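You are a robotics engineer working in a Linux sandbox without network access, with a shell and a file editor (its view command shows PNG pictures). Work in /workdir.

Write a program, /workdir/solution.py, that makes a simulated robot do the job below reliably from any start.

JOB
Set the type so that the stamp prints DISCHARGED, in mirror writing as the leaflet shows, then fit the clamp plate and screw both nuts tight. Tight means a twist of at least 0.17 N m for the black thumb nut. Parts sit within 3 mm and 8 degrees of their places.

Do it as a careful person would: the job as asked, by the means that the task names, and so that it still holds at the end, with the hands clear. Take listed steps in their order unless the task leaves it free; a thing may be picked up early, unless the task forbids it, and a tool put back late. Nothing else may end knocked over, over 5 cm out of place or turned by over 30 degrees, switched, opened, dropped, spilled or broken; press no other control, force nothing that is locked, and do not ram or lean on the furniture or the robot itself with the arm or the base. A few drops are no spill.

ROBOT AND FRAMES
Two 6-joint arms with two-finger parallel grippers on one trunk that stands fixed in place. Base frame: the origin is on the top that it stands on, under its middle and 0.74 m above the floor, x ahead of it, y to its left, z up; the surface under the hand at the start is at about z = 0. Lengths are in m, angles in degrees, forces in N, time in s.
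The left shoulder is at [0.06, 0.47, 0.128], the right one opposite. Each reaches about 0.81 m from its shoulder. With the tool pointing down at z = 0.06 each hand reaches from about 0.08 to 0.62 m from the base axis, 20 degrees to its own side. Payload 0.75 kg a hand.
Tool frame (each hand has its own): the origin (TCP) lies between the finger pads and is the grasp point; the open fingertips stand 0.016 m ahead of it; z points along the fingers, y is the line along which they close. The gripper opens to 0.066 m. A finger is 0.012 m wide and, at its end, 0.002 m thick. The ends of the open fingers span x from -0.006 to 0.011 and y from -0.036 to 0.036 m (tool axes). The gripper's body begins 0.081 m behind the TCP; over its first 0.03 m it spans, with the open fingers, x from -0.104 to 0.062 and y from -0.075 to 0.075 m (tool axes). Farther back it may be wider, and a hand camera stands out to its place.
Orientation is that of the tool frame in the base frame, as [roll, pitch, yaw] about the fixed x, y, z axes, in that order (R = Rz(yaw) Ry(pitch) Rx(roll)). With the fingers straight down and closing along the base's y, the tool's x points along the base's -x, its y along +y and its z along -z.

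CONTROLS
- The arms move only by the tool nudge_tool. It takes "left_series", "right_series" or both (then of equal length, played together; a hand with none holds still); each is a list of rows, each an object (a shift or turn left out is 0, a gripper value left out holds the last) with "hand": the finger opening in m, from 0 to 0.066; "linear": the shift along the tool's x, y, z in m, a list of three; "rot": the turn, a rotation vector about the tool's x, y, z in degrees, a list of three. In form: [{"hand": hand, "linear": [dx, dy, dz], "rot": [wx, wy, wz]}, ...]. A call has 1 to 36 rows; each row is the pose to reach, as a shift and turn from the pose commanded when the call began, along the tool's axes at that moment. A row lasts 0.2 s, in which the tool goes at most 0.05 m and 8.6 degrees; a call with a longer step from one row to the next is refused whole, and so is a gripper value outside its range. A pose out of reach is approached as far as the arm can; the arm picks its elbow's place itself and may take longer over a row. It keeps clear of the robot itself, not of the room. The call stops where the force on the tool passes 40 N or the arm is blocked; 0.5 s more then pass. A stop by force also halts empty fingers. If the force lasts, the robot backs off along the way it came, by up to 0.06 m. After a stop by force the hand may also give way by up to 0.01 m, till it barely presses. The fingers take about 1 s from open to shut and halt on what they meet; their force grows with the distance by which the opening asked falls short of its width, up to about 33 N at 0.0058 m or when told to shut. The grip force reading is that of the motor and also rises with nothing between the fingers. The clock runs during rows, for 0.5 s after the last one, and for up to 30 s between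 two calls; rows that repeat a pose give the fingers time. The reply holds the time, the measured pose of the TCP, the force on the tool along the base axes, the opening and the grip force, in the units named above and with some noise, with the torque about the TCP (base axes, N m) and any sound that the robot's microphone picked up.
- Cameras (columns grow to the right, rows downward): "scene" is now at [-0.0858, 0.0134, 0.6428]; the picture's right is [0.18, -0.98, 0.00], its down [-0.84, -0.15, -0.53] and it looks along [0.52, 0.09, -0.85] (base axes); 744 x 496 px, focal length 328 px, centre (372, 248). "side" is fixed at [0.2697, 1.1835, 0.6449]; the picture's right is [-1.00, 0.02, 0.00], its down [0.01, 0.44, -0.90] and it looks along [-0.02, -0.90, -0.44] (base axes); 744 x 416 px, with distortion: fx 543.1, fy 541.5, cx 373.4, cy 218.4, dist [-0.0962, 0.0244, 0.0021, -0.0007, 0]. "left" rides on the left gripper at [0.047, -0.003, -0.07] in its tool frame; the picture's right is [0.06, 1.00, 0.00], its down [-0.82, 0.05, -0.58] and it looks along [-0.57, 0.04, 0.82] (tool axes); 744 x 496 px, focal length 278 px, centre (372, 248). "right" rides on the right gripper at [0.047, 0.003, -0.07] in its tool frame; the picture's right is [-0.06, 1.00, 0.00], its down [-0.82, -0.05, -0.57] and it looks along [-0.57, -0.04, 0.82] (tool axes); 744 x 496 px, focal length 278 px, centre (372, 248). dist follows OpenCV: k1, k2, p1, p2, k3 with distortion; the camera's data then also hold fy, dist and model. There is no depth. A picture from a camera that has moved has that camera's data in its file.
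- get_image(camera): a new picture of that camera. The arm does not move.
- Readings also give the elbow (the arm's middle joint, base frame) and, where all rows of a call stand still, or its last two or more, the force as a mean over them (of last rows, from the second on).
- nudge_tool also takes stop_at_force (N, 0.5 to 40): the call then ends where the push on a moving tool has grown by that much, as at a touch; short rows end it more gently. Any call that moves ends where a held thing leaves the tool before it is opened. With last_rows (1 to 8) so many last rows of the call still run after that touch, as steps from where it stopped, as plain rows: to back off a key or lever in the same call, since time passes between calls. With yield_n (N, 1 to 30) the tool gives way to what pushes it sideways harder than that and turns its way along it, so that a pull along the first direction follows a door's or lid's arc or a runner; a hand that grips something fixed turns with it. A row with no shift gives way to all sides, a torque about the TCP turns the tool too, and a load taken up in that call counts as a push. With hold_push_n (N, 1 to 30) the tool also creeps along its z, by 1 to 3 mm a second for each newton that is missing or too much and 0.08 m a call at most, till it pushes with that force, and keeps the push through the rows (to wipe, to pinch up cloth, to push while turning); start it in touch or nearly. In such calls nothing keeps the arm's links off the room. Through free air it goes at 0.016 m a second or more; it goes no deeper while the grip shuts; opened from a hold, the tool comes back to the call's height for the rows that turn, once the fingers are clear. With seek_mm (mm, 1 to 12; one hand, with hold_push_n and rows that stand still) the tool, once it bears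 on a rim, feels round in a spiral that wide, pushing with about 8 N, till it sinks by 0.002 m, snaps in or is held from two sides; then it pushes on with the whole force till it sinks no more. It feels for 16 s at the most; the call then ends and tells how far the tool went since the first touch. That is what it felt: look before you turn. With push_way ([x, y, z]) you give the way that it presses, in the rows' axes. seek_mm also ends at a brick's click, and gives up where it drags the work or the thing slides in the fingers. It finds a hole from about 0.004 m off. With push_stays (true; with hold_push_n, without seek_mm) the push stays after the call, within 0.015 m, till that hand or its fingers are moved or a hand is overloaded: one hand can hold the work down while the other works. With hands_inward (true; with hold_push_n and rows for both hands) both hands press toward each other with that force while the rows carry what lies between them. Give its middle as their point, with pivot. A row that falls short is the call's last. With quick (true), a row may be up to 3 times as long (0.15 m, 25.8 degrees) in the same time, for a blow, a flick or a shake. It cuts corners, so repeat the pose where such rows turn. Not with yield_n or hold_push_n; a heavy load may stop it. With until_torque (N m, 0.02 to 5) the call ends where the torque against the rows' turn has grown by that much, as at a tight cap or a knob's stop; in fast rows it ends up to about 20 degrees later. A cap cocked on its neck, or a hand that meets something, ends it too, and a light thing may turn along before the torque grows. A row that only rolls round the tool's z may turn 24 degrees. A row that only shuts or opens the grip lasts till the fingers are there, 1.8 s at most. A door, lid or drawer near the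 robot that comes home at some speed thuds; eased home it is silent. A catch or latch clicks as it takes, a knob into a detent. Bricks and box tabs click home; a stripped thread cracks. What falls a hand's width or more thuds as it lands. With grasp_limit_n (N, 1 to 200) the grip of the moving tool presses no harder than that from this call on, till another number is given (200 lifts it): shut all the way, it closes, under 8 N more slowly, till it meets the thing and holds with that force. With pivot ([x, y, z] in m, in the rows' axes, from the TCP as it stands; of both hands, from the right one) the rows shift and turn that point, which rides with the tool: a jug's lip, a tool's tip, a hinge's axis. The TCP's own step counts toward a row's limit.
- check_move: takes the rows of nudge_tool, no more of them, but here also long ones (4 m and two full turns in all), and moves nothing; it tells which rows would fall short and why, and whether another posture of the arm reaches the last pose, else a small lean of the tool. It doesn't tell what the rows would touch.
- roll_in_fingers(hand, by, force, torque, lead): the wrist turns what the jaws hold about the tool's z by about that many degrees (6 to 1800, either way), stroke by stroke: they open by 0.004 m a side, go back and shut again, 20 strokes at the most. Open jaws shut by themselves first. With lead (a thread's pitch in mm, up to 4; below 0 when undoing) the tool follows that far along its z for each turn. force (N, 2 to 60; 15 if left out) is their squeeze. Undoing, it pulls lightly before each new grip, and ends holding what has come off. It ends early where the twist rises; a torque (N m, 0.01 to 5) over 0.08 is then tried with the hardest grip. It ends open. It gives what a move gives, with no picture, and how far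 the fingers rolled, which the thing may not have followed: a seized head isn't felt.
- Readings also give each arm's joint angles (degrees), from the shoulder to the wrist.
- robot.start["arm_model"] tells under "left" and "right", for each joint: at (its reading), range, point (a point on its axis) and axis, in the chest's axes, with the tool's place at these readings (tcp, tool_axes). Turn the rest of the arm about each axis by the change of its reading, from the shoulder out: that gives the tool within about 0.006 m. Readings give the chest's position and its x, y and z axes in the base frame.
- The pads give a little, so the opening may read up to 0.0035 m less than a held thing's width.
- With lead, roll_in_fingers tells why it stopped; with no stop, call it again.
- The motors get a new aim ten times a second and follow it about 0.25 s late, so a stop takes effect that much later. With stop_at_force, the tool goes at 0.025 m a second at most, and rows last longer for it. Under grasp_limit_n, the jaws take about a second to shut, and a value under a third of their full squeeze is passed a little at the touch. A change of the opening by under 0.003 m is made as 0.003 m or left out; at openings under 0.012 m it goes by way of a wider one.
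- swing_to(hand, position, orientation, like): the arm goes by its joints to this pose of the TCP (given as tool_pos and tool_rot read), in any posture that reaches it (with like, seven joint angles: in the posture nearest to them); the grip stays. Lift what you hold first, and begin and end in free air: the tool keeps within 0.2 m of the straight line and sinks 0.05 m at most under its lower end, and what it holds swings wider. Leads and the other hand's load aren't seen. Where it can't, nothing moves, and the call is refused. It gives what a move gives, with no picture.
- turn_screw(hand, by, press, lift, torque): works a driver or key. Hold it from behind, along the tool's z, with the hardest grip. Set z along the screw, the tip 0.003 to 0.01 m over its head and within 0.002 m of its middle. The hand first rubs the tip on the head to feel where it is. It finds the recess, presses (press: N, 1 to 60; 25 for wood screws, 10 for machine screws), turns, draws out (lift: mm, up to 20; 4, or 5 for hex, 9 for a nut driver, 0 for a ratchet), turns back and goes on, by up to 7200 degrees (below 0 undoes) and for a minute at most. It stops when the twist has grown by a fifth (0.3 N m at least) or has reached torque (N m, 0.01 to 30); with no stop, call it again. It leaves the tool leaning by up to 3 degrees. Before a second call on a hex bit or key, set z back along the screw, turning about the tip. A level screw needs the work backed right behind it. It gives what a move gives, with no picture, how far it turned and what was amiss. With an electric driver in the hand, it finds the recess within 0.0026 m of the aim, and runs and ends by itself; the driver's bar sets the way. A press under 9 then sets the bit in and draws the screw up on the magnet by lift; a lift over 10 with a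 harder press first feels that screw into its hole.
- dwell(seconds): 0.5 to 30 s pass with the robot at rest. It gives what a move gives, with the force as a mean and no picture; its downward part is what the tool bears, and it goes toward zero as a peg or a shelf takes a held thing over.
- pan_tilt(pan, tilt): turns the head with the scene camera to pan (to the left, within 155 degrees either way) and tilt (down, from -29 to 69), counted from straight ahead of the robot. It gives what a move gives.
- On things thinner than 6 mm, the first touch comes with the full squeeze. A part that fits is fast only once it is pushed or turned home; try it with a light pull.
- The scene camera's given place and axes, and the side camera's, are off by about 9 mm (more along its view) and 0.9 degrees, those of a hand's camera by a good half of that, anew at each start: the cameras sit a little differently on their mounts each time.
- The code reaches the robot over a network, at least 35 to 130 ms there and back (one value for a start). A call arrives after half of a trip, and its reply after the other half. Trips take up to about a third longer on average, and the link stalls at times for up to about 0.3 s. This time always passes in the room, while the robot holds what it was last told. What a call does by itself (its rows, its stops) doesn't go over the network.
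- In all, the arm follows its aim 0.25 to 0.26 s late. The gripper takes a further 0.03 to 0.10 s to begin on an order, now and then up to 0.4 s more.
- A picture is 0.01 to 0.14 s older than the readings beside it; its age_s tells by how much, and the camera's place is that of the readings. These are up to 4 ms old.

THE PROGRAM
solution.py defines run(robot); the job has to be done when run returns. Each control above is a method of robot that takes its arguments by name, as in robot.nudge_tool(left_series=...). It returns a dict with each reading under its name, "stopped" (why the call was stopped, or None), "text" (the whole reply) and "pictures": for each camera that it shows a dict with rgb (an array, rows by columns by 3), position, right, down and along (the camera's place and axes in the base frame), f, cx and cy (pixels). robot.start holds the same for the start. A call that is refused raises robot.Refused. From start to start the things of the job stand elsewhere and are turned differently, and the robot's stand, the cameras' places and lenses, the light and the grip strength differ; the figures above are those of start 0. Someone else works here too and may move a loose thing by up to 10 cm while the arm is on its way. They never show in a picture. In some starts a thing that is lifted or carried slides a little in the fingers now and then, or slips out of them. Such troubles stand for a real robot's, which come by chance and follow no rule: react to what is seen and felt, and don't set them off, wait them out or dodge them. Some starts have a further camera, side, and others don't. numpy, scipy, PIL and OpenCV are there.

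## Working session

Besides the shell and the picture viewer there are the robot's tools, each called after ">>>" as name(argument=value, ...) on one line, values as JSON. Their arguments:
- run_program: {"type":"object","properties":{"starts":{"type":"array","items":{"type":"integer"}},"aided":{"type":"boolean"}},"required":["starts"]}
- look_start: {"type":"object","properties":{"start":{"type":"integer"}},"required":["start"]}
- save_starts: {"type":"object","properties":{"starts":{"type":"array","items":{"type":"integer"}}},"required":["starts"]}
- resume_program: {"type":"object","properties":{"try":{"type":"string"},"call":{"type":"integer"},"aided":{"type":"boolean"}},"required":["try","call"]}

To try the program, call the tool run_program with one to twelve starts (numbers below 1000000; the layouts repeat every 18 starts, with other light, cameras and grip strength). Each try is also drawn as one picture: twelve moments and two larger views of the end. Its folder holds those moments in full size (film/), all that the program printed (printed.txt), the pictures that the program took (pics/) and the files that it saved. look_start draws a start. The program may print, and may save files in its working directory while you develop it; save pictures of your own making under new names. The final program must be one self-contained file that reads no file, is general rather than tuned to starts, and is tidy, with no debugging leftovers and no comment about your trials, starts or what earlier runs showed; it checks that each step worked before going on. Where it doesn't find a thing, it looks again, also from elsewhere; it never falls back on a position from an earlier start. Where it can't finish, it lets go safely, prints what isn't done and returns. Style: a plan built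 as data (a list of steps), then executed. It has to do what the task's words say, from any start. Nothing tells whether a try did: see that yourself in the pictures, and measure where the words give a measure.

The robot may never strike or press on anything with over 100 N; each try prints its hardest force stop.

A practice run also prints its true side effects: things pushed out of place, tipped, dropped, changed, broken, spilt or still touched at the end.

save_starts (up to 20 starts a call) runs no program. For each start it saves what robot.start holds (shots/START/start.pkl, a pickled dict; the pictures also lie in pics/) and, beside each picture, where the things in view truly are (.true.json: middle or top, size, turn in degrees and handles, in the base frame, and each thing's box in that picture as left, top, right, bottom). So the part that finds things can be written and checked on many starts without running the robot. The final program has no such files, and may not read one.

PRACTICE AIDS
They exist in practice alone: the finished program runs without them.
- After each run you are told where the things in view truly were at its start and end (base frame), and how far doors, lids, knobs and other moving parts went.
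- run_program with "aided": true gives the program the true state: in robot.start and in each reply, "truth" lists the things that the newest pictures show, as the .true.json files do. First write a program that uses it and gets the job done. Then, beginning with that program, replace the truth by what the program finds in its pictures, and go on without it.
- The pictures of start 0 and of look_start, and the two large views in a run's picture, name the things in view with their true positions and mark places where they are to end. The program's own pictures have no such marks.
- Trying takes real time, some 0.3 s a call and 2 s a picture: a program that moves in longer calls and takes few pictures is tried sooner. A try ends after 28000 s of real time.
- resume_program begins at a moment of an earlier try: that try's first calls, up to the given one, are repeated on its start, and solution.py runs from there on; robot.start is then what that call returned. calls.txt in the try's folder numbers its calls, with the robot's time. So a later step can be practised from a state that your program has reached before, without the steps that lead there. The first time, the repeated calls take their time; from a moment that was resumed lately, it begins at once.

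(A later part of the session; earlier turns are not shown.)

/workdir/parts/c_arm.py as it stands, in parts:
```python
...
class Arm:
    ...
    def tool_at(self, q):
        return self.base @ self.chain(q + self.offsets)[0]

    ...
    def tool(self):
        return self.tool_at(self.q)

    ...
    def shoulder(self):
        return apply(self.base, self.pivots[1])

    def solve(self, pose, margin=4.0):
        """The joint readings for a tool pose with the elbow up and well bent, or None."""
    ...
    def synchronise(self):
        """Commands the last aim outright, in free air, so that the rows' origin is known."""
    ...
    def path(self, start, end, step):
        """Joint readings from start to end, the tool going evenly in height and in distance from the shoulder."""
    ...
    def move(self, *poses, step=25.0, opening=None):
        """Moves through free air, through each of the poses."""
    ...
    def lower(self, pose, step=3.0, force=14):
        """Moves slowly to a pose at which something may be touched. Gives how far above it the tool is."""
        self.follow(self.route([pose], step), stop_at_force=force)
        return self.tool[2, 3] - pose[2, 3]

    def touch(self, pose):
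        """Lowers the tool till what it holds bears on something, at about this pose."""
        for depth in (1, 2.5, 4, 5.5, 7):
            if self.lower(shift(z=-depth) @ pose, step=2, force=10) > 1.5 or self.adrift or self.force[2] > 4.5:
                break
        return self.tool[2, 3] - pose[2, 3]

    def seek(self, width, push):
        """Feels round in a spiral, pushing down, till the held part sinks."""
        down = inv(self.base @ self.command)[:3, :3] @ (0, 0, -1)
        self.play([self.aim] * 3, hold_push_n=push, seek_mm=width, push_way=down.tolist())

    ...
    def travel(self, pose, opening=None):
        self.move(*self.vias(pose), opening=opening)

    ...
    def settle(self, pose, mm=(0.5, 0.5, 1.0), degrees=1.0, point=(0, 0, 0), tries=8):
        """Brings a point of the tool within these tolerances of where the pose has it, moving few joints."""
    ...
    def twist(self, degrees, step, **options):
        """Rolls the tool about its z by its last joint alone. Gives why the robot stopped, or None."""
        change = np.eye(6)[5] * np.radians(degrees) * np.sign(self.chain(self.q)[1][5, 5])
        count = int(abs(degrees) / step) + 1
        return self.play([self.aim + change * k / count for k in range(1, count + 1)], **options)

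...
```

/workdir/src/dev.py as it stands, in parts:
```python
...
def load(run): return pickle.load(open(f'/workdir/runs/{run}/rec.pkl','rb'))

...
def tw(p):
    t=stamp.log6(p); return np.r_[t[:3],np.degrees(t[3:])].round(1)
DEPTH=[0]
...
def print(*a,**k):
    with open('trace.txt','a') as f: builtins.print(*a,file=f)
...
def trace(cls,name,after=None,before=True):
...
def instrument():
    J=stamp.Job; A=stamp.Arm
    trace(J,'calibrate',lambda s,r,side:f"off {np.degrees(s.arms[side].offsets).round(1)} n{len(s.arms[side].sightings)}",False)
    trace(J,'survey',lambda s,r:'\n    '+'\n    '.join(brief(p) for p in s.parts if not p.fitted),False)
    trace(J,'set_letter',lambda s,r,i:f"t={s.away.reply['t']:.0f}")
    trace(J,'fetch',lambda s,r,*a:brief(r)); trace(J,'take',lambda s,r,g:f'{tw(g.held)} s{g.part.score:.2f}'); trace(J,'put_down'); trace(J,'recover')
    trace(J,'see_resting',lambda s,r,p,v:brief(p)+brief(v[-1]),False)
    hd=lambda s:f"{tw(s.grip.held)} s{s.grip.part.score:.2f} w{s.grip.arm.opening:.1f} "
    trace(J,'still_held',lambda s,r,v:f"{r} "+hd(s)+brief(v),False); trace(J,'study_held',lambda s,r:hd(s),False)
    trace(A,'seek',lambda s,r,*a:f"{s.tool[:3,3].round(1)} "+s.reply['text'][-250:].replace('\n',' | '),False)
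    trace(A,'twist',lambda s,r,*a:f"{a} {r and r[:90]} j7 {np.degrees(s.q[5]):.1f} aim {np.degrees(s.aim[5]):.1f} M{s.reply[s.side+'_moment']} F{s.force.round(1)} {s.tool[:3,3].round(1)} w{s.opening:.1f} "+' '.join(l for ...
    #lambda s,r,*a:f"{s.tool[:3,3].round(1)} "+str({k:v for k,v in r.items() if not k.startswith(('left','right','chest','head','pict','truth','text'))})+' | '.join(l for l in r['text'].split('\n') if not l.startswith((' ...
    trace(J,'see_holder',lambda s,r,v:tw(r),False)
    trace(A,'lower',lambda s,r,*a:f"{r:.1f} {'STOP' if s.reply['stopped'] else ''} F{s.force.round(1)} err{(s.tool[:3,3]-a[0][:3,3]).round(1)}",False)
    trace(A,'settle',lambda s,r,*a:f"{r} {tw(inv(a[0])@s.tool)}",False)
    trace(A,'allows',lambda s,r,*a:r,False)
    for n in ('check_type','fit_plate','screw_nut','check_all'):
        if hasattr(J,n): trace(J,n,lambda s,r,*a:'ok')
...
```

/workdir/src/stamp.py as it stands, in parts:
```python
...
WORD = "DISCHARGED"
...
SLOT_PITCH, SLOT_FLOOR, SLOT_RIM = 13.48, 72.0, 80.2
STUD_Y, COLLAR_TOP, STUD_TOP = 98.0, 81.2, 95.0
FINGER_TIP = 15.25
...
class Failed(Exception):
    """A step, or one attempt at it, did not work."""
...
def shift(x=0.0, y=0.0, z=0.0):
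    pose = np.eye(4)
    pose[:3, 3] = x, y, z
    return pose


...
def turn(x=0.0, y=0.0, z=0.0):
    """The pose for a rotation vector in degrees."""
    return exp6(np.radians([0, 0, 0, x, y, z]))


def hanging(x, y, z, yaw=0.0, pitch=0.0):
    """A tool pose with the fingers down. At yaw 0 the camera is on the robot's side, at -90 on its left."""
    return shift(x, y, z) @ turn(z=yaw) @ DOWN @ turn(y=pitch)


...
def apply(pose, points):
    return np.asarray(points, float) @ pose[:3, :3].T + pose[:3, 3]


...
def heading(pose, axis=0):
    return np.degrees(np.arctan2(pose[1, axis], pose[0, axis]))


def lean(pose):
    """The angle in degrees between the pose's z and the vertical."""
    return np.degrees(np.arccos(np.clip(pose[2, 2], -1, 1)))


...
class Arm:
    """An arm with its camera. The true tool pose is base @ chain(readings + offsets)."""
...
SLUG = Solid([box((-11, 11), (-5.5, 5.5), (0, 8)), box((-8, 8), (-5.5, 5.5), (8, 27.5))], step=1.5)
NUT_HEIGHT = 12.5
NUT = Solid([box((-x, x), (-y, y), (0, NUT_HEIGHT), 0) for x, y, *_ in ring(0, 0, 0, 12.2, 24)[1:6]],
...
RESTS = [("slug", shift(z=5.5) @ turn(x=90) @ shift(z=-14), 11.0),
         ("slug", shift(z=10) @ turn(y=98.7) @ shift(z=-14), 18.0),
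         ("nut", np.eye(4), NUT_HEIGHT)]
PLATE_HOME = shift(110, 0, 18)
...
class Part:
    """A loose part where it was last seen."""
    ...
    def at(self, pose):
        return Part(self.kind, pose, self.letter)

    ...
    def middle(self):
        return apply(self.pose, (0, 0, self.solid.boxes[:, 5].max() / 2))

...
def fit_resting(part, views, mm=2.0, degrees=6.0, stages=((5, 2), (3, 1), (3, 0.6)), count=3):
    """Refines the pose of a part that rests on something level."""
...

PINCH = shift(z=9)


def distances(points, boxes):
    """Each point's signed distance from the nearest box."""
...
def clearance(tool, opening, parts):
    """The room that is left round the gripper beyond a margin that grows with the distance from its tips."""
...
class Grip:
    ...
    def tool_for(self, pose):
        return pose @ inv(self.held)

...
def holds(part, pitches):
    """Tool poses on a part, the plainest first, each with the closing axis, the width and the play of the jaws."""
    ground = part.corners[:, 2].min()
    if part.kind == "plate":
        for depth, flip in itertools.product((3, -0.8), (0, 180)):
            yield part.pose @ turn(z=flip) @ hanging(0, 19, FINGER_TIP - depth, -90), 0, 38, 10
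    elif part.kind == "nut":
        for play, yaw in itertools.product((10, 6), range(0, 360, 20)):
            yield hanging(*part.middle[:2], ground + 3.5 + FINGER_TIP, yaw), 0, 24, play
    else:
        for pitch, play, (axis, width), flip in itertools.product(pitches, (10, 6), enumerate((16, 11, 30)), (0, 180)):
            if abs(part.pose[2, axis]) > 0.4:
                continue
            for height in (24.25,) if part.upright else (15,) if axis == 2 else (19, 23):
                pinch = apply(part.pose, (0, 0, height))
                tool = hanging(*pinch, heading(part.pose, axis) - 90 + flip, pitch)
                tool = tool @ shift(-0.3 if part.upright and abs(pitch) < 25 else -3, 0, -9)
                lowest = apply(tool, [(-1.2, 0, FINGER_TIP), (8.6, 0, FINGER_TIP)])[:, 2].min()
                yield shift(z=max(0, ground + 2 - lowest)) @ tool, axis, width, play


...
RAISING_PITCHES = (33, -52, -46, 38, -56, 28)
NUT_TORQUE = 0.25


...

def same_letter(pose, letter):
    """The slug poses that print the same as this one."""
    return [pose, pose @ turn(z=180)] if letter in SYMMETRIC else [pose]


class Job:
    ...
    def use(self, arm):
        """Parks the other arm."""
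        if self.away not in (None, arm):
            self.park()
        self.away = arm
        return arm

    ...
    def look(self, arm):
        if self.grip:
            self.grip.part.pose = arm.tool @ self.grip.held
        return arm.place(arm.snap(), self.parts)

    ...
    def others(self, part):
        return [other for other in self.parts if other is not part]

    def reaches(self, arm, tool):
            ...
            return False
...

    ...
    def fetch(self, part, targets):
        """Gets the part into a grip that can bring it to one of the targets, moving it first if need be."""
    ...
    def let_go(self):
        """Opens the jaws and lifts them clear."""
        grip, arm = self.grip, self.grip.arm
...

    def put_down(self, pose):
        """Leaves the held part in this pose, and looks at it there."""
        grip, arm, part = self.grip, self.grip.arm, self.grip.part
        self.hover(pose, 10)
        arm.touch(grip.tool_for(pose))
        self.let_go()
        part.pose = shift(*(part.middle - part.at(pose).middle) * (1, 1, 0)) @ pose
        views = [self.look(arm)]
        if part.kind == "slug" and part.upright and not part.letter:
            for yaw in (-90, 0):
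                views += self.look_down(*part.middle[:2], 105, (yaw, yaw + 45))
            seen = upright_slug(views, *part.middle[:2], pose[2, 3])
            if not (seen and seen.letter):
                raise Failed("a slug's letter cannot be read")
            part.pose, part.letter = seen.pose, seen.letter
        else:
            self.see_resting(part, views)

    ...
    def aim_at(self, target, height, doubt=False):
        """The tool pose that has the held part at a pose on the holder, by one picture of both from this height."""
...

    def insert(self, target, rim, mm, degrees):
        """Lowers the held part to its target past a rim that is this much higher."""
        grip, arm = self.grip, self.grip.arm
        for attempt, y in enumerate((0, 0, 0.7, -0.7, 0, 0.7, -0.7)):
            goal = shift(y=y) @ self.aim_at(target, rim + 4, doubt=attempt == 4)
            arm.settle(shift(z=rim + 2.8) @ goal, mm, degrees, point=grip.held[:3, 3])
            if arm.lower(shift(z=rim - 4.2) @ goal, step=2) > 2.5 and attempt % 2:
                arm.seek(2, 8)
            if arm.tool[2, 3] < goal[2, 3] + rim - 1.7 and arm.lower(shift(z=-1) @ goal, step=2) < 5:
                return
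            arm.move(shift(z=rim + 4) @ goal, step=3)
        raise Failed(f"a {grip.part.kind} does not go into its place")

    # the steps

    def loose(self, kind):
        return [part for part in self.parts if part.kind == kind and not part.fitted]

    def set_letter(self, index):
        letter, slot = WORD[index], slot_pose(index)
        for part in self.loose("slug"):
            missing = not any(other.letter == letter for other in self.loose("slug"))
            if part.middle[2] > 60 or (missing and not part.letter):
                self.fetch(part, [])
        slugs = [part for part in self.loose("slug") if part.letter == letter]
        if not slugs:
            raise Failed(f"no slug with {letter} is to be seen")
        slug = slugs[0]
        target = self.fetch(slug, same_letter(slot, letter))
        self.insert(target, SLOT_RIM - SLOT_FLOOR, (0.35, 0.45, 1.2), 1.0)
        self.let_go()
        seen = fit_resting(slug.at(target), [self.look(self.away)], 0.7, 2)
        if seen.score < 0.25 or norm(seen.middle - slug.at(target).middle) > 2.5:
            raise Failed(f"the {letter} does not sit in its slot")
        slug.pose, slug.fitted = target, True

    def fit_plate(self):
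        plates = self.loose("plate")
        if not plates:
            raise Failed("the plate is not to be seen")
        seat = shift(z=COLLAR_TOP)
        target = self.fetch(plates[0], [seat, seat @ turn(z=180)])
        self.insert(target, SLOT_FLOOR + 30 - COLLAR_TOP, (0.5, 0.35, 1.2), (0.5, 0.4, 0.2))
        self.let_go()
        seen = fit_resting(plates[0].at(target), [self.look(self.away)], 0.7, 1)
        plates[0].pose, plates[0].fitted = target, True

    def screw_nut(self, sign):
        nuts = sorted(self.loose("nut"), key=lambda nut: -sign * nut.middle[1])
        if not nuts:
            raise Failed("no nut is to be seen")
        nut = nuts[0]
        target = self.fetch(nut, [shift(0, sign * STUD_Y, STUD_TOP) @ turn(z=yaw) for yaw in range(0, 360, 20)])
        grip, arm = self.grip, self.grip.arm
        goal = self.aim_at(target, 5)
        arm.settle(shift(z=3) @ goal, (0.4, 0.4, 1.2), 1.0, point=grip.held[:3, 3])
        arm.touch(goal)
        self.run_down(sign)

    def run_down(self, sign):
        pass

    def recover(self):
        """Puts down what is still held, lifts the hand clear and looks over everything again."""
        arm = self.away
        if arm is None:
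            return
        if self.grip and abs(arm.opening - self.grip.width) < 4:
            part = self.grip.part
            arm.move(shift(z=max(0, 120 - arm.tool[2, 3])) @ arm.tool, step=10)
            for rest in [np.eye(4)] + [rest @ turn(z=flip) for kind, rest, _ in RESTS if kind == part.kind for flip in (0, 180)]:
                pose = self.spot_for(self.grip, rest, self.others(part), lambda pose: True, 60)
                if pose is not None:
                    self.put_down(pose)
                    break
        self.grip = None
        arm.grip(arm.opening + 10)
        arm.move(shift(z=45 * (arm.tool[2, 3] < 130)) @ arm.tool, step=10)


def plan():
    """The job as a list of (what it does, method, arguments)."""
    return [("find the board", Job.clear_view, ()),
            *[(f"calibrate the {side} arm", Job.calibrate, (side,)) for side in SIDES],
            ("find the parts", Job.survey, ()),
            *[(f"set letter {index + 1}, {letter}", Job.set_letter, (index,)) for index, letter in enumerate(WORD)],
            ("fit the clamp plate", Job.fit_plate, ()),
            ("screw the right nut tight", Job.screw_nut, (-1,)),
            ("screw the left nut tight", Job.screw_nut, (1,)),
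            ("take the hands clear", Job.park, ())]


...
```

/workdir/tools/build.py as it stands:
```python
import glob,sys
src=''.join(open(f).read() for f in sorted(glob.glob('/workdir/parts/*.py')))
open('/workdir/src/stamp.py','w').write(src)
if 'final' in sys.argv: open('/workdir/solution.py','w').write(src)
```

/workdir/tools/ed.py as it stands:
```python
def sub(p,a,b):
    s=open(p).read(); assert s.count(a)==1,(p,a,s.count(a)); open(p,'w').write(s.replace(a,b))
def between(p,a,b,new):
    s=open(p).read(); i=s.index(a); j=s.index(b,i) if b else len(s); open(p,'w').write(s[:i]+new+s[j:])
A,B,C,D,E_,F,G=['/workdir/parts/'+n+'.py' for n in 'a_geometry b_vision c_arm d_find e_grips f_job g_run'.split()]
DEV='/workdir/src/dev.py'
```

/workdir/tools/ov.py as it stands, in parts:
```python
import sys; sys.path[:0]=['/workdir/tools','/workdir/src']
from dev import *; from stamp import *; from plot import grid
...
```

```bash
cd /workdir && cat > /tmp/e1.py <<'EOF'
import sys; sys.path.insert(0,'/workdir/tools')
from ed import *
between(C,'    def touch(self, pose):','    def seek(self',
'''    def sink(self, z):
        """Lowers the tool to this height straight from where it has come to rest. Gives how far above it the tool is."""
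        return self.lower(shift(z=z - self.tool[2, 3]) @ self.tool, step=2)

    def touch(self, z):
        """Lowers the tool till what it holds bears on something at about this height. Gives how far above it that is."""
        pose = shift(z=z - self.tool[2, 3]) @ self.tool
        for depth in (1, 2.5, 4, 5.5, 7):
            if self.lower(shift(z=-depth) @ pose, step=2, force=10) > 1.5 or self.adrift or self.force[2] > 4.5:
                break
        return self.tool[2, 3] - z

''')
sub(F,'arm.touch(grip.tool_for(pose))','arm.touch(grip.tool_for(pose)[2, 3])')
between(F,'    def insert(self','    # the steps',
'''    def insert(self, target, rims, mm, degrees):
        """Lowers the held part to its target, aiming anew over each of the rims that are this much higher."""
        grip, arm = self.grip, self.grip.arm
        for attempt, aside in enumerate(SECOND_TRIES):
            goal = shift(*aside) @ self.aim_at(target, rims[0] + 4, doubt=attempt == 4)
            for rim in rims:
                arm.settle(shift(z=rim + 2.5) @ goal, mm, degrees, point=grip.held[:3, 3])
                if arm.sink(goal[2, 3] + rim - 3.7) > 2 and attempt % 2:
                    arm.seek(2, 8)
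                if arm.tool[2, 3] > goal[2, 3] + rim - 1.7:
                    break
            else:
                if arm.sink(goal[2, 3] - 1) < 5:
                    return
            arm.move(shift(z=rims[0] + 4) @ goal, step=3)
        raise Failed(f"a {grip.part.kind} does not go into its place")

    def see_seated(self, part, seat, views):
        """Whether the views show a part in its seat."""
        seen = fit_resting(part.at(seat), views, 0.7, 2)
        return seen.score > 0.25 and norm(seen.middle - part.at(seat).middle) < 2.5

    def stroke(self, arm, sign, squeeze, degrees, step, torque):
        """Takes the nut on a stud and turns it on. Gives whether it resisted with this torque."""
        pose = hanging(0, sign * STUD_Y, PLATE_TOP + 3.8 + FINGER_TIP, heading(arm.tool) + 180)
        q = arm.solve(shift(z=-1) @ hanging(*pose[:3, 3], heading(arm.base) + 90 * np.sign(-arm.shoulder[1])))
        q[5] = np.radians(-degrees / 2)
        pose = hanging(*pose[:3, 3], heading(arm.tool_at(q)) + 180)
        if norm(arm.tool[:3, 3] - pose[:3, 3]) > 10:
            self.use(arm).travel(shift(z=30) @ pose, opening=NUT_OPENING)
            arm.settle(shift(z=22) @ pose, mm=(1, 1, 2), degrees=2, tries=4)
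            if arm.sink(pose[2, 3]) > 4:
                raise Failed("the fingers do not get down round a nut")
        arm.twist(np.degrees(q[5] - arm.q[5]), 8.4)
        if arm.adrift:
            arm.synchronise()
        arm.settle(pose, mm=(0.6, 0.6, 1.5), degrees=(1, 1, 5), tries=5)
        if abs(arm.grip(0, grasp_limit_n=squeeze) - NUT_WIDTH) > 3:
            self.parts = [part for part in self.parts if part is not self.nut_on(sign)]
            raise Failed("a nut is not on its stud")
        stopped = arm.twist(degrees, step, until_torque=torque)
        arm.grip(NUT_OPENING, grasp_limit_n=200)
        return "torque" in (stopped or "")

''')
between(F,'        target = self.fetch(slug, same_letter','    def recover(self):',
'''        target = self.fetch(slug, same_letter(slot, letter))
        self.insert(target, [SLOT_RIM - SLOT_FLOOR], (0.35, 0.45, 1.2), 1.0)
        self.let_go()
        if not self.see_seated(slug, target, [self.look(self.away)]):
            raise Failed(f"the {letter} does not sit in its slot")
        slug.pose, slug.fitted = target, True

    def fit_plate(self):
        plates = self.loose("plate")
        if not plates:
            raise Failed("the plate is not to be seen")
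        seat = shift(z=COLLAR_TOP)
        target = self.fetch(plates[0], [seat, seat @ turn(z=180)])
        self.insert(target, [SLOT_FLOOR + 28.2 - COLLAR_TOP, STUD_TOP - COLLAR_TOP], (0.4, 0.35, 1.2), (0.5, 0.4, 0.2))
        self.let_go()
        if not self.see_seated(plates[0], target, [self.look(self.away)]):
            raise Failed("the plate does not sit on its collars")
        plates[0].pose, plates[0].fitted = target, True

    def nut_on(self, sign):
        return next((part for part in self.parts if part.kind == "nut" and part.fitted and sign * part.middle[1] > 0), None)

    def start_nut(self, sign):
        """Sets a nut on its stud and gives it the first turn."""
        nuts = sorted(self.loose("nut"), key=lambda nut: -sign * nut.middle[1])
        if not nuts:
            raise Failed("no nut is to be seen")
        nut = nuts[0]
        target = self.fetch(nut, [shift(0, sign * STUD_Y, STUD_TOP) @ turn(z=yaw) for yaw in range(0, 360, 20)])
        grip, arm = self.grip, self.grip.arm
        for attempt, aside in enumerate(SECOND_TRIES):
            goal = shift(*aside) @ self.aim_at(target, 6, doubt=attempt == 4)
            arm.settle(shift(z=2.5) @ goal, (0.4, 0.4, 1.2), 1.0, point=grip.held[:3, 3])
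            if arm.touch(goal[2, 3]) < -1.2:
                break
            arm.move(shift(z=6) @ goal, step=3)
        else:
            raise Failed("a nut does not go onto its stud")
        nut.pose, nut.fitted, self.grip = nut_seat(sign), True, None
        arm.twist(150 - np.degrees(arm.q[5]), 8.4, until_torque=0.1)
        arm.grip(NUT_OPENING)

    def tighten_nut(self, sign):
        """Runs a nut down till it bears, tightens it, and tries it once more."""
        if not self.nut_on(sign):
            self.start_nut(sign)
        pose = hanging(0, sign * STUD_Y, STUD_TOP + 10)
        arm = min(self.arms.values(), key=lambda arm: (arm.solve(pose) is None, arm is not self.away))
        for _ in range(14):
            if self.stroke(arm, sign, *RUNNING):
                self.stroke(arm, sign, *TIGHTENING)
                if self.stroke(arm, sign, *PROVING):
                    break
        else:
            raise Failed("a nut does not get tight")
        arm.move(shift(z=45) @ arm.tool, step=8)
        if not self.see_seated(self.nut_on(sign), nut_seat(sign), [self.look(arm)]):
            raise Failed("a nut does not bear on the plate")

''')
sub(F,'''NUT_TORQUE = 0.25
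''','''SECOND_TRIES = ((0, 0), (0, 0), (0, 0.7), (0, -0.7), (0, 0), (0.8, 0), (-0.8, 0))
NUT_OPENING = NUT_WIDTH + 10
# Strokes on a nut: squeeze in N, degrees in all and in a row, and the torque in N m that ends them.
RUNNING, TIGHTENING, PROVING = (10, 300, 8.4, 0.06), (200, 70, 2, 0.26), (200, 18, 1, 0.2)
''')
sub(F,'''def same_letter(pose''','''def nut_seat(sign):
    return shift(0, sign * STUD_Y, PLATE_TOP)


def same_letter(pose''')
sub(A,'STUD_Y, COLLAR_TOP, STUD_TOP = 98.0, 81.2, 95.0','STUD_Y, COLLAR_TOP, PLATE_TOP, STUD_TOP = 98.0, 81.2, 86.2, 95.0')
sub(D,'NUT_HEIGHT = 12.5','NUT_WIDTH, NUT_HEIGHT = 24.0, 12.5')
sub(E_,'yaw), 0, 24, play','yaw), 0, NUT_WIDTH, play')
sub(G,'''            ("screw the right nut tight", Job.screw_nut, (-1,)),
            ("screw the left nut tight", Job.screw_nut, (1,)),
''','''            ("start the right nut", Job.start_nut, (-1,)),
            ("tighten the right nut", Job.tighten_nut, (-1,)),
            ("start the left nut", Job.start_nut, (1,)),
            ("tighten the left nut", Job.tighten_nut, (1,)),
''')
sub(DEV,"('check_type','fit_plate','screw_nut','check_all')","('check_type','fit_plate','start_nut','tighten_nut','check_all')")
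sub(DEV,"    trace(A,'allows'","""    _ss=J.see_seated
    def ss(s,part,seat,views):
        seen=stamp.fit_resting(part.at(seat),views,0.7,2); r=_ss(s,part,seat,views)
        print(' '*DEPTH[0]+f"[{s.robot.n}] seated {r} s{seen.score:.2f} {tw(inv(seat)@seen.pose)}"); return r
    J.see_seated=ss
    trace(A,'touch',lambda s,r,*a:f"{r:.1f}",False)
    trace(A,'allows'""")
between(DEV,"    trace(A,'twist'","    trace(J,'see_holder'","""    trace(A,'twist',lambda s,r,*a:f"{a[0]:.0f} {r and r[:60]} j7 {np.degrees(s.q[5]):.1f} Mz{s.reply[s.side+'_moment'][2]} F{s.force.round(1)} {s.tool[:3,3].round(1)} w{s.opening:.1f}",False)
""")
EOF
python /tmp/e1.py && python tools/build.py && python - <<'EOF'
import json,pickle
d=json.load(open('/workdir/shots/1/pics/000_scene.true.json'))
print(d.keys())
for t in d['things']: print(t)
EOF
```

```text
dict_keys(['time_s', 'things'])
{'name': 'letter d slug', 'centre': [0.337, -0.27, 0.025], 'size': [0.011, 0.022, 0.03], 'yaw': 136.0, 'tilt': 0, 'foot_top_z': [0.01, 0.04], 'box': [520, 286, 534, 299]}
{'name': 'letter i slug', 'centre': [0.209, 0.335, 0.01], 'size': [0.011, 0.022, 0.03], 'yaw': -7.0, 'tilt': 99, 'foot_top_z': [-0.003, 0.023], 'box': [263, 285, 277, 295]}
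{'name': 'letter s slug', 'centre': [0.337, -0.323, 0.025], 'size': [0.011, 0.022, 0.03], 'yaw': -105.0, 'tilt': 0, 'foot_top_z': [0.01, 0.04], 'box': [545, 291, 556, 304]}
{'name': 'letter c slug', 'centre': [0.141, 0.343, 0.006], 'size': [0.011, 0.022, 0.03], 'yaw': -130.0, 'tilt': 90, 'foot_top_z': [0.0, 0.011], 'box': [247, 310, 263, 321]}
{'name': 'letter h slug', 'centre': [0.226, 0.122, 0.025], 'size': [0.011, 0.022, 0.03], 'yaw': -45.0, 'tilt': 0, 'foot_top_z': [0.01, 0.04], 'box': [352, 293, 360, 307]}
{'name': 'letter a slug', 'centre': [0.423, -0.285, 0.006], 'size': [0.011, 0.022, 0.03], 'yaw': 170.0, 'tilt': 90, 'foot_top_z': [0.0, 0.011], 'box': [522, 262, 535, 275]}
{'name': 'letter r slug', 'centre': [0.335, 0.229, 0.025], 'size': [0.011, 0.022, 0.03], 'yaw': 125.0, 'tilt': 0, 'foot_top_z': [0.01, 0.04], 'box': [323, 248, 331, 260]}
{'name': 'letter g slug', 'centre': [0.187, -0.006, 0.025], 'size': [0.011, 0.022, 0.03], 'yaw': 87.0, 'tilt': 0, 'foot_top_z': [0.01, 0.04], 'box': [404, 321, 411, 334]}
{'name': 'letter e slug', 'centre': [0.335, 0.303, 0.025], 'size': [0.011, 0.022, 0.03], 'yaw': -85.0, 'tilt': 0, 'foot_top_z': [0.01, 0.04], 'box': [296, 243, 304, 255]}
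{'name': 'letter d slug', 'centre': [0.354, -0.35, 0.025], 'size': [0.011, 0.022, 0.03], 'yaw': 98.0, 'tilt': 0, 'foot_top_z': [0.01, 0.04], 'box': [556, 287, 568, 300]}
{'name': 'brass clamp plate', 'centre': [0.345, -0.025, 0.021], 'size': [0.22, 0.038, 0.005], 'yaw': -90.0, 'tilt': 0, 'foot_top_z': [0.018, 0.023], 'box': [381, 256, 470, 286]}
{'name': 'black thumb nut', 'centre': [0.347, 0.118, 0.016], 'size': [0.024, 0.024, 0.012], 'yaw': -168.0, 'tilt': 0, 'foot_top_z': [0.01, 0.023], 'box': [365, 255, 375, 265]}
{'name': 'black thumb nut', 'centre': [0.287, -0.12, 0.016], 'size': [0.024, 0.024, 0.012], 'yaw': 48.0, 'tilt': 0, 'foot_top_z': [0.01, 0.023], 'box': [457, 293, 468, 299]}
{'name': 'stamp holder', 'centre': [0.235, -0.025, 0.053], 'size': [0.224, 0.042, 0.083], 'yaw': -90.0, 'tilt': 0, 'foot_top_z': [0.012, 0.095], 'box': [370, 282, 474, 321]}
{'name': 'letter n slug', 'centre': [0.28, -0.205, 0.025], 'size': [0.011, 0.022, 0.03], 'yaw': -90.0, 'tilt': 0, 'foot_top_z': [0.01, 0.04], 'box': [495, 302, 504, 315]}
{'name': 'stamp leaflet', 'centre': [0.495, -0.025, 0.133], 'size': [0.42, 0.193, 0.265], 'yaw': -90.0, 'tilt': 0, 'foot_top_z': [0.0, 0.265], 'box': [350, 130, 550, 273]}
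```

```bash
cd /workdir && cat > /tmp/e2.py <<'EOF'
import sys; sys.path.insert(0,'/workdir/tools')
from ed import *
between(F,'        pose = hanging(0, sign * STUD_Y, PLATE_TOP + 3.8','        if norm(arm.tool[:3, 3] - pose[:3, 3]) > 10',
'''        pose = round_nut(sign)
        pose = pose @ turn(z=-degrees / 2 - np.degrees(arm.solve(pose)[5]))
''')
sub(F,"arm.twist(np.degrees(q[5] - arm.q[5]), 8.4)","arm.twist(-degrees / 2 - np.degrees(arm.q[5]), 8.4)")
sub(F,'''        pose = hanging(0, sign * STUD_Y, STUD_TOP + 10)
        arm = min(self.arms.values(), key=lambda arm: (arm.solve(pose) is None, arm is not self.away))
''','''        arm = min(self.arms.values(), key=lambda arm: (not self.reaches(arm, round_nut(sign)), arm is not self.away))
''')
sub(F,'''def same_letter(pose''','''def round_nut(sign):
    """The tool pose in which the fingers take the nut on a stud, however far down it is."""
    return hanging(0, sign * STUD_Y, PLATE_TOP + 3.8 + FINGER_TIP)


def same_letter(pose''')
sub(E_,'''        for depth, flip in itertools.product((3, -0.8), (0, 180)):
            yield part.pose @ turn(z=flip) @ hanging(0, 19, FINGER_TIP - depth, -90), 0, 38, 10
''','''        for depth, (aside, pitch), flip in itertools.product((3, -0.8), PLATE_GRIPS, (0, 180)):
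            tool = part.pose @ turn(z=flip) @ hanging(0, aside, 2.5, -90, pitch) @ shift(-3.5, 0, -9)
            lowest = apply(tool, FINGER_ENDS)[:, 2].min()
            yield shift(z=ground - depth - lowest) @ tool, 0, 38, 10
''')
sub(E_,'''lowest = apply(tool, [(-1.2, 0, FINGER_TIP), (8.6, 0, FINGER_TIP)])[:, 2].min()''','''lowest = apply(tool, FINGER_ENDS)[:, 2].min()''')
sub(E_,'''

PINCH = shift(z=9)
''','''FINGER_ENDS = [(-1.2, 0, FINGER_TIP), (8.6, 0, FINGER_TIP)]
PINCH = shift(z=9)
# Grips on the plate: how far from its middle, and the tool's pitch.
PLATE_GRIPS = [(0, 0), (0, -15), (0, 15), (19, 0), (-19, 0), (0, -28), (0, 28), (19, -28), (-19, 28)]
''')
EOF
python /tmp/e2.py && python tools/build.py
cat > tools/harness.py <<'EOF'
import sys,json,pickle,time; sys.path[:0]=['/workdir/src','/workdir/tools']
import numpy as np, stamp
from stamp import *
import dev
from builtins import print
class Fake:
    class Refused(Exception): pass
    def __init__(s,st): s.start=st
def layout(s):
    th={}
    for c in ['scene','left','right','side']:
        try: d=json.load(open(f'/workdir/shots/{s}/pics/000_{c}.true.json'))
        except: continue
        for t in d['things']: th[(t['name'],tuple(t['centre']))]=t
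    return list(th.values())
def make(s,seed=0):
    rng=np.random.default_rng(seed+s)
    st=pickle.load(open(f'/workdir/shots/{s}/start.pkl','rb')); job=Job(Fake(st)); T=layout(s)
    H=next(np.array(t['centre'])*(1e3,1e3,0) for t in T if 'holder' in t['name'])
    for a in job.arms.values():
        a.base=shift(*-H); a.offsets=np.radians(rng.normal(0,1.5,6))*(seed>0)
    for t in T:
        c=np.array(t['centre'])*1e3-H; g=10*(t['foot_top_z'][0]>0.005)
        if 'slug' in t['name']:
            L=t['name'].split()[1].upper()
            if t['tilt']<30: p=Part('slug',shift(c[0],c[1],t['foot_top_z'][0]*1e3)@turn(z=t['yaw']+90),L)
            else:
                rest=RESTS[0][1] if abs(t['tilt']-90)<4 else RESTS[1][1]
                p=Part('slug',shift(c[0],c[1],g)@turn(z=t['yaw']+90)@rest,None)
            p.true=L; job.parts.append(p)
        elif 'nut' in t['name']: job.parts.append(Part('nut',shift(c[0],c[1],t['foot_top_z'][0]*1e3)))
    job.parts.append(Part('plate',PLATE_HOME.copy()))
    for L,(x,y) in (('N',(45,-180)),('T',(-55,180))):
        if not any(p.letter==L for p in job.parts): job.parts.append(Part('slug',shift(x,y,10),L))
    return job,H
LOG=[]
def pitch(t): return 180-lean(t)
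def take(job,grip):
    job.grip=grip; t=grip.tool_for(grip.part.pose)
    LOG.append(f"{grip.arm.side[0]}{pitch(t):.0f}/{clearance(t,grip.opening,job.others(grip.part)):.0f}"+('' if grip.opening-grip.width==10 else 'n'))
def put_down(job,pose):
    p=job.grip.part; was=p.upright; p.pose=pose; job.grip=None; LOG.append('>' if was or not p.upright else '^')
    if p.upright and p.kind=='slug': p.letter=getattr(p,'true',p.letter)
def insert(job,target,*a): job.grip.part.pose=target
Job.take=take; Job.put_down=put_down; Job.insert=insert; Job.use=lambda j,a:a; Arm.allows=lambda a,*p:True
Job.let_go=lambda j:setattr(j,'grip',None); Job.look=lambda j,a:None; Job.see_seated=lambda *a:True
def start_nut(job,sign):
    nut=sorted(job.loose("nut"), key=lambda nut: -sign * nut.middle[1])[0]
    job.fetch(nut,[shift(0, sign * STUD_Y, STUD_TOP) @ turn(z=yaw) for yaw in range(0, 360, 20)])
    nut.pose,nut.fitted=nut_seat(sign),True; job.grip=None
    LOG.append(''.join(a.side[0] for a in job.arms.values() if job.reaches(a,round_nut(sign))).upper())
if __name__=='__main__':
  seed=int(sys.argv[1])
  for s in [int(a) for a in sys.argv[2:]] or range(18):
    job,H=make(s,seed); out=f'{s:2d} {H[:2].round()} '; T0=time.process_time(); n=0
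    for name,f,a in [(L,Job.set_letter,(i,)) for i,L in enumerate(WORD)]+[('P',Job.fit_plate,()),('n',start_nut,(-1,)),('n',start_nut,(1,))]:
        LOG.clear(); t0=time.process_time()
        try: f(job,*a)
        except Failed as e: LOG.append(f'FAIL({e})')
        dt=time.process_time()-t0; n+=sum('/' in l for l in LOG)
        out+=f"{name}:{''.join(LOG)}"+(f'({dt:.0f}s)' if dt>4 else '')+' '
    print(out,f'| {n} picks {time.process_time()-T0:.0f}s',flush=True)
EOF
export OMP_NUM_THREADS=1; (timeout 560 python tools/harness.py 0 0 1 2 3 4 5 6 7 8 > /tmp/h1.txt 2>&1 &) ; timeout 560 python tools/harness.py 0 9 10 11 12 13 14 15 16 17 > /tmp/h2.txt 2>&1; sleep 5; cat /tmp/h1.txt /tmp/h2.txt
```

```text
 0 [285.  25.] D:r0/27 I:l33/1^l0/27 S:r0/27 C:l0/18 H:l0/15 A:r0/27>l10/6(24s) R:l0/27 G:l10/2 E:l0/27 D:r0/27>l10/6(66s) P:l15/4 n:r0/1R n:l0/-0L  | 16 picks 93s
 1 [235. -25.] D:r0/20 I:l33/1^l10/21 S:r0/8 C:l33/1^l10/21 H:l10/0 A:r33/1^r0/16 R:l0/27 G:r0/2>r10/4 E:l0/27 D:r0/27 P:r0/4 n:r0/0R n:l0/2L  | 17 picks 1s
 2 [185.  25.] D:r0/23 I:l0/10 S:r0/27 C:l0/27 H:r0/-2>r10/2 A:r0/27 R:l0/27 G:l10/2>l0/6(60s) E:l0/27 D:r0/27>l20/2(22s) P:l0/4 n:r0/2R n:l0/2L  | 16 picks 84s
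 3 [235. -25.] D:r0/26 I:l10/26 S:r0/20 C:l10/26 H:l0/20 A:r0/4>r0/25 R:l0/17 G:r10/3>r0/22 E:l0/27 D:r0/27 P:r0/4 n:r0/2R n:l0/2L  | 15 picks 1s
 4 [335.  75.] D:r0/27>l10/3(21s) I:l0/25 S:r33/1^r0/27>l10/3(70s) C:l0/27 H:l0/10 A:r0/27>l10/3(22s) R:l0/1>l33/1^l0/16 G:r0/10>l10/3(17s) E:l0/27 D:r33/1^r0/17>l10/3(24s) P:l15/4 n:r0/0R n:FAIL(there is no way to take a nut)(5s)  | 21 picks 160s
 5 [185. -25.] D:r0/16 I:l10/23 S:r0/4 C:l0/27 H:l0/5 A:r33/1^r0/17 R:l0/27 G:r20/1>r0/3 E:l0/27 D:r0/27 P:r0/4 n:r0/2R n:l0/2L  | 15 picks 1s
 6 [235. -25.] D:r0/27 I:l10/15 S:r0/27 C:l10/26 H:r20/0n A:r0/18 R:l28/-1n^l0/20 G:r10/4>r0/10 E:l0/27 D:r0/0n P:r0/4 n:r0/1R n:l0/2L  | 15 picks 2s
 9 [185.  25.] D:r0/21 I:l0/27 S:r0/24 C:l0/18 H:l0/10 A:r0/27 R:l0/27 G:r20/4>l20/2 E:l0/24 D:r0/27>l20/2(42s) P:l0/4 n:r0/2R n:l0/2L  | 15 picks 46s
10 [185.  25.] D:r0/13 I:l0/27 S:r0/23 C:l0/13 H:l0/1>l0/6 A:r33/1^r0/24 R:l0/27 G:r0/0n>l20/2 E:l0/27 D:r0/20>l20/2(53s) P:l0/4 n:r0/2R n:l0/-4L(4s)  | 17 picks 61s
11 [185. -25.] D:r0/25 I:l10/26 S:r0/27 C:l0/27 H:l0/7 A:r0/27 R:l0/27 G:r20/5>r0/7 E:r33/1^l33/1^l0/27 D:r0/27 P:r0/4 n:r0/2R n:l0/2L  | 16 picks 1s
```

```bash
cd /workdir; pgrep -af harness; cat /tmp/h1.txt /tmp/h2.txt | cut -c1-60; python - <<'EOF'
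import pickle,json
for s in range(18):
    st=pickle.load(open(f'shots/{s}/start.pkl','rb'))
    d=json.load(open(f'shots/{s}/pics/000_scene.true.json'))
    H=[t['centre'][:2] for t in d['things'] if 'holder' in t['name']]
    print(s,H,st['arm_model']['left']['point'][1],st['arm_model']['right']['point'][1],st['chest position'])
print(st['arm_model']['left']['range'],st['arm_model']['left']['point'],st['arm_model']['left']['tcp'])
EOF
```

```text
 0 [285.  25.] D:r0/27 I:l33/1^l0/27 S:r0/27 C:l0/18 H:l0/15
 1 [235. -25.] D:r0/20 I:l33/1^l10/21 S:r0/8 C:l33/1^l10/21 
 2 [185.  25.] D:r0/23 I:l0/10 S:r0/27 C:l0/27 H:r0/-2>r10/2
 3 [235. -25.] D:r0/26 I:l10/26 S:r0/20 C:l10/26 H:l0/20 A:r
 4 [335.  75.] D:r0/27>l10/3(21s) I:l0/25 S:r33/1^r0/27>l10/
 5 [185. -25.] D:r0/16 I:l10/23 S:r0/4 C:l0/27 H:l0/5 A:r33/
 6 [235. -25.] D:r0/27 I:l10/15 S:r0/27 C:l10/26 H:r20/0n A:
 9 [185.  25.] D:r0/21 I:l0/27 S:r0/24 C:l0/18 H:l0/10 A:r0/
10 [185.  25.] D:r0/13 I:l0/27 S:r0/23 C:l0/13 H:l0/1>l0/6 A
11 [185. -25.] D:r0/25 I:l10/26 S:r0/27 C:l0/27 H:l0/7 A:r0/
0 [[0.285, 0.025]] [0.06, 0.47, 0.0] [0.06, -0.47, 0.0] [-0.0001, -0.0001, 0.128]
1 [[0.235, -0.025]] [0.06, 0.47, 0.0] [0.06, -0.47, 0.0] [-0.0001, -0.0, 0.128]
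2 [[0.185, 0.025]] [0.06, 0.47, 0.0] [0.06, -0.47, 0.0] [0.0001, 0.0001, 0.128]
3 [[0.235, -0.025]] [0.06, 0.47, 0.0] [0.06, -0.47, 0.0] [0.0002, 0.0001, 0.1279]
4 [[0.335, 0.075]] [0.06, 0.47, 0.0] [0.06, -0.47, 0.0] [0.0, -0.0, 0.1279]
5 [[0.185, -0.025]] [0.06, 0.47, 0.0] [0.06, -0.47, 0.0] [0.0, 0.0001, 0.1281]
6 [[0.235, -0.025]] [0.06, 0.47, 0.0] [0.06, -0.47, 0.0] [-0.0, 0.0, 0.128]
7 [[0.185, 0.025]] [0.06, 0.47, 0.0] [0.06, -0.47, 0.0] [-0.0001, -0.0, 0.1278]
8 [[0.235, -0.025]] [0.06, 0.47, 0.0] [0.06, -0.47, 0.0] [0.0, 0.0002, 0.128]
9 [[0.185, 0.025]] [0.06, 0.47, 0.0] [0.06, -0.47, 0.0] [0.0001, -0.0001, 0.1281]
10 [[0.185, 0.025]] [0.06, 0.47, 0.0] [0.06, -0.47, 0.0] [-0.0001, 0.0001, 0.128]
11 [[0.185, -0.025]] [0.06, 0.47, 0.0] [0.06, -0.47, 0.0] [0.0002, 0.0001, 0.1278]
12 [[0.235, -0.025]] [0.06, 0.47, 0.0] [0.06, -0.47, 0.0] [0.0001, -0.0, 0.128]
13 [[0.185, 0.025]] [0.06, 0.47, 0.0] [0.06, -0.47, 0.0] [0.0001, 0.0001, 0.1282]
14 [[0.235, -0.025]] [0.06, 0.47, 0.0] [0.06, -0.47, 0.0] [-0.0, 0.0001, 0.128]
15 [[0.235, -0.025]] [0.06, 0.47, 0.0] [0.06, -0.47, 0.0] [-0.0, 0.0, 0.1281]
16 [[0.185, 0.025]] [0.06, 0.47, 0.0] [0.06, -0.47, 0.0] [0.0002, 0.0, 0.128]
17 [[0.235, -0.025]] [0.06, 0.47, 0.0] [0.06, -0.47, 0.0] [-0.0001, 0.0, 0.128]
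[[-175.0, 175.0], [-104.0, 70.0], [0.0, 0.0], [2.0, 178.0], [-175.0, 175.0], [-105.0, 126.0], [-175.0, 175.0]] [[0.06, 0.47, -0.048], [0.06, 0.47, 0.0], [0.06, 0.47, 0.0], [0.151, 0.3008, 0.238], [0.2407, 0.1339, 0.302], [0.2855, 0.0504, 0.334], [0.2843, 0.0525, 0.2292]] [0.2833, 0.0545, 0.1343]
```

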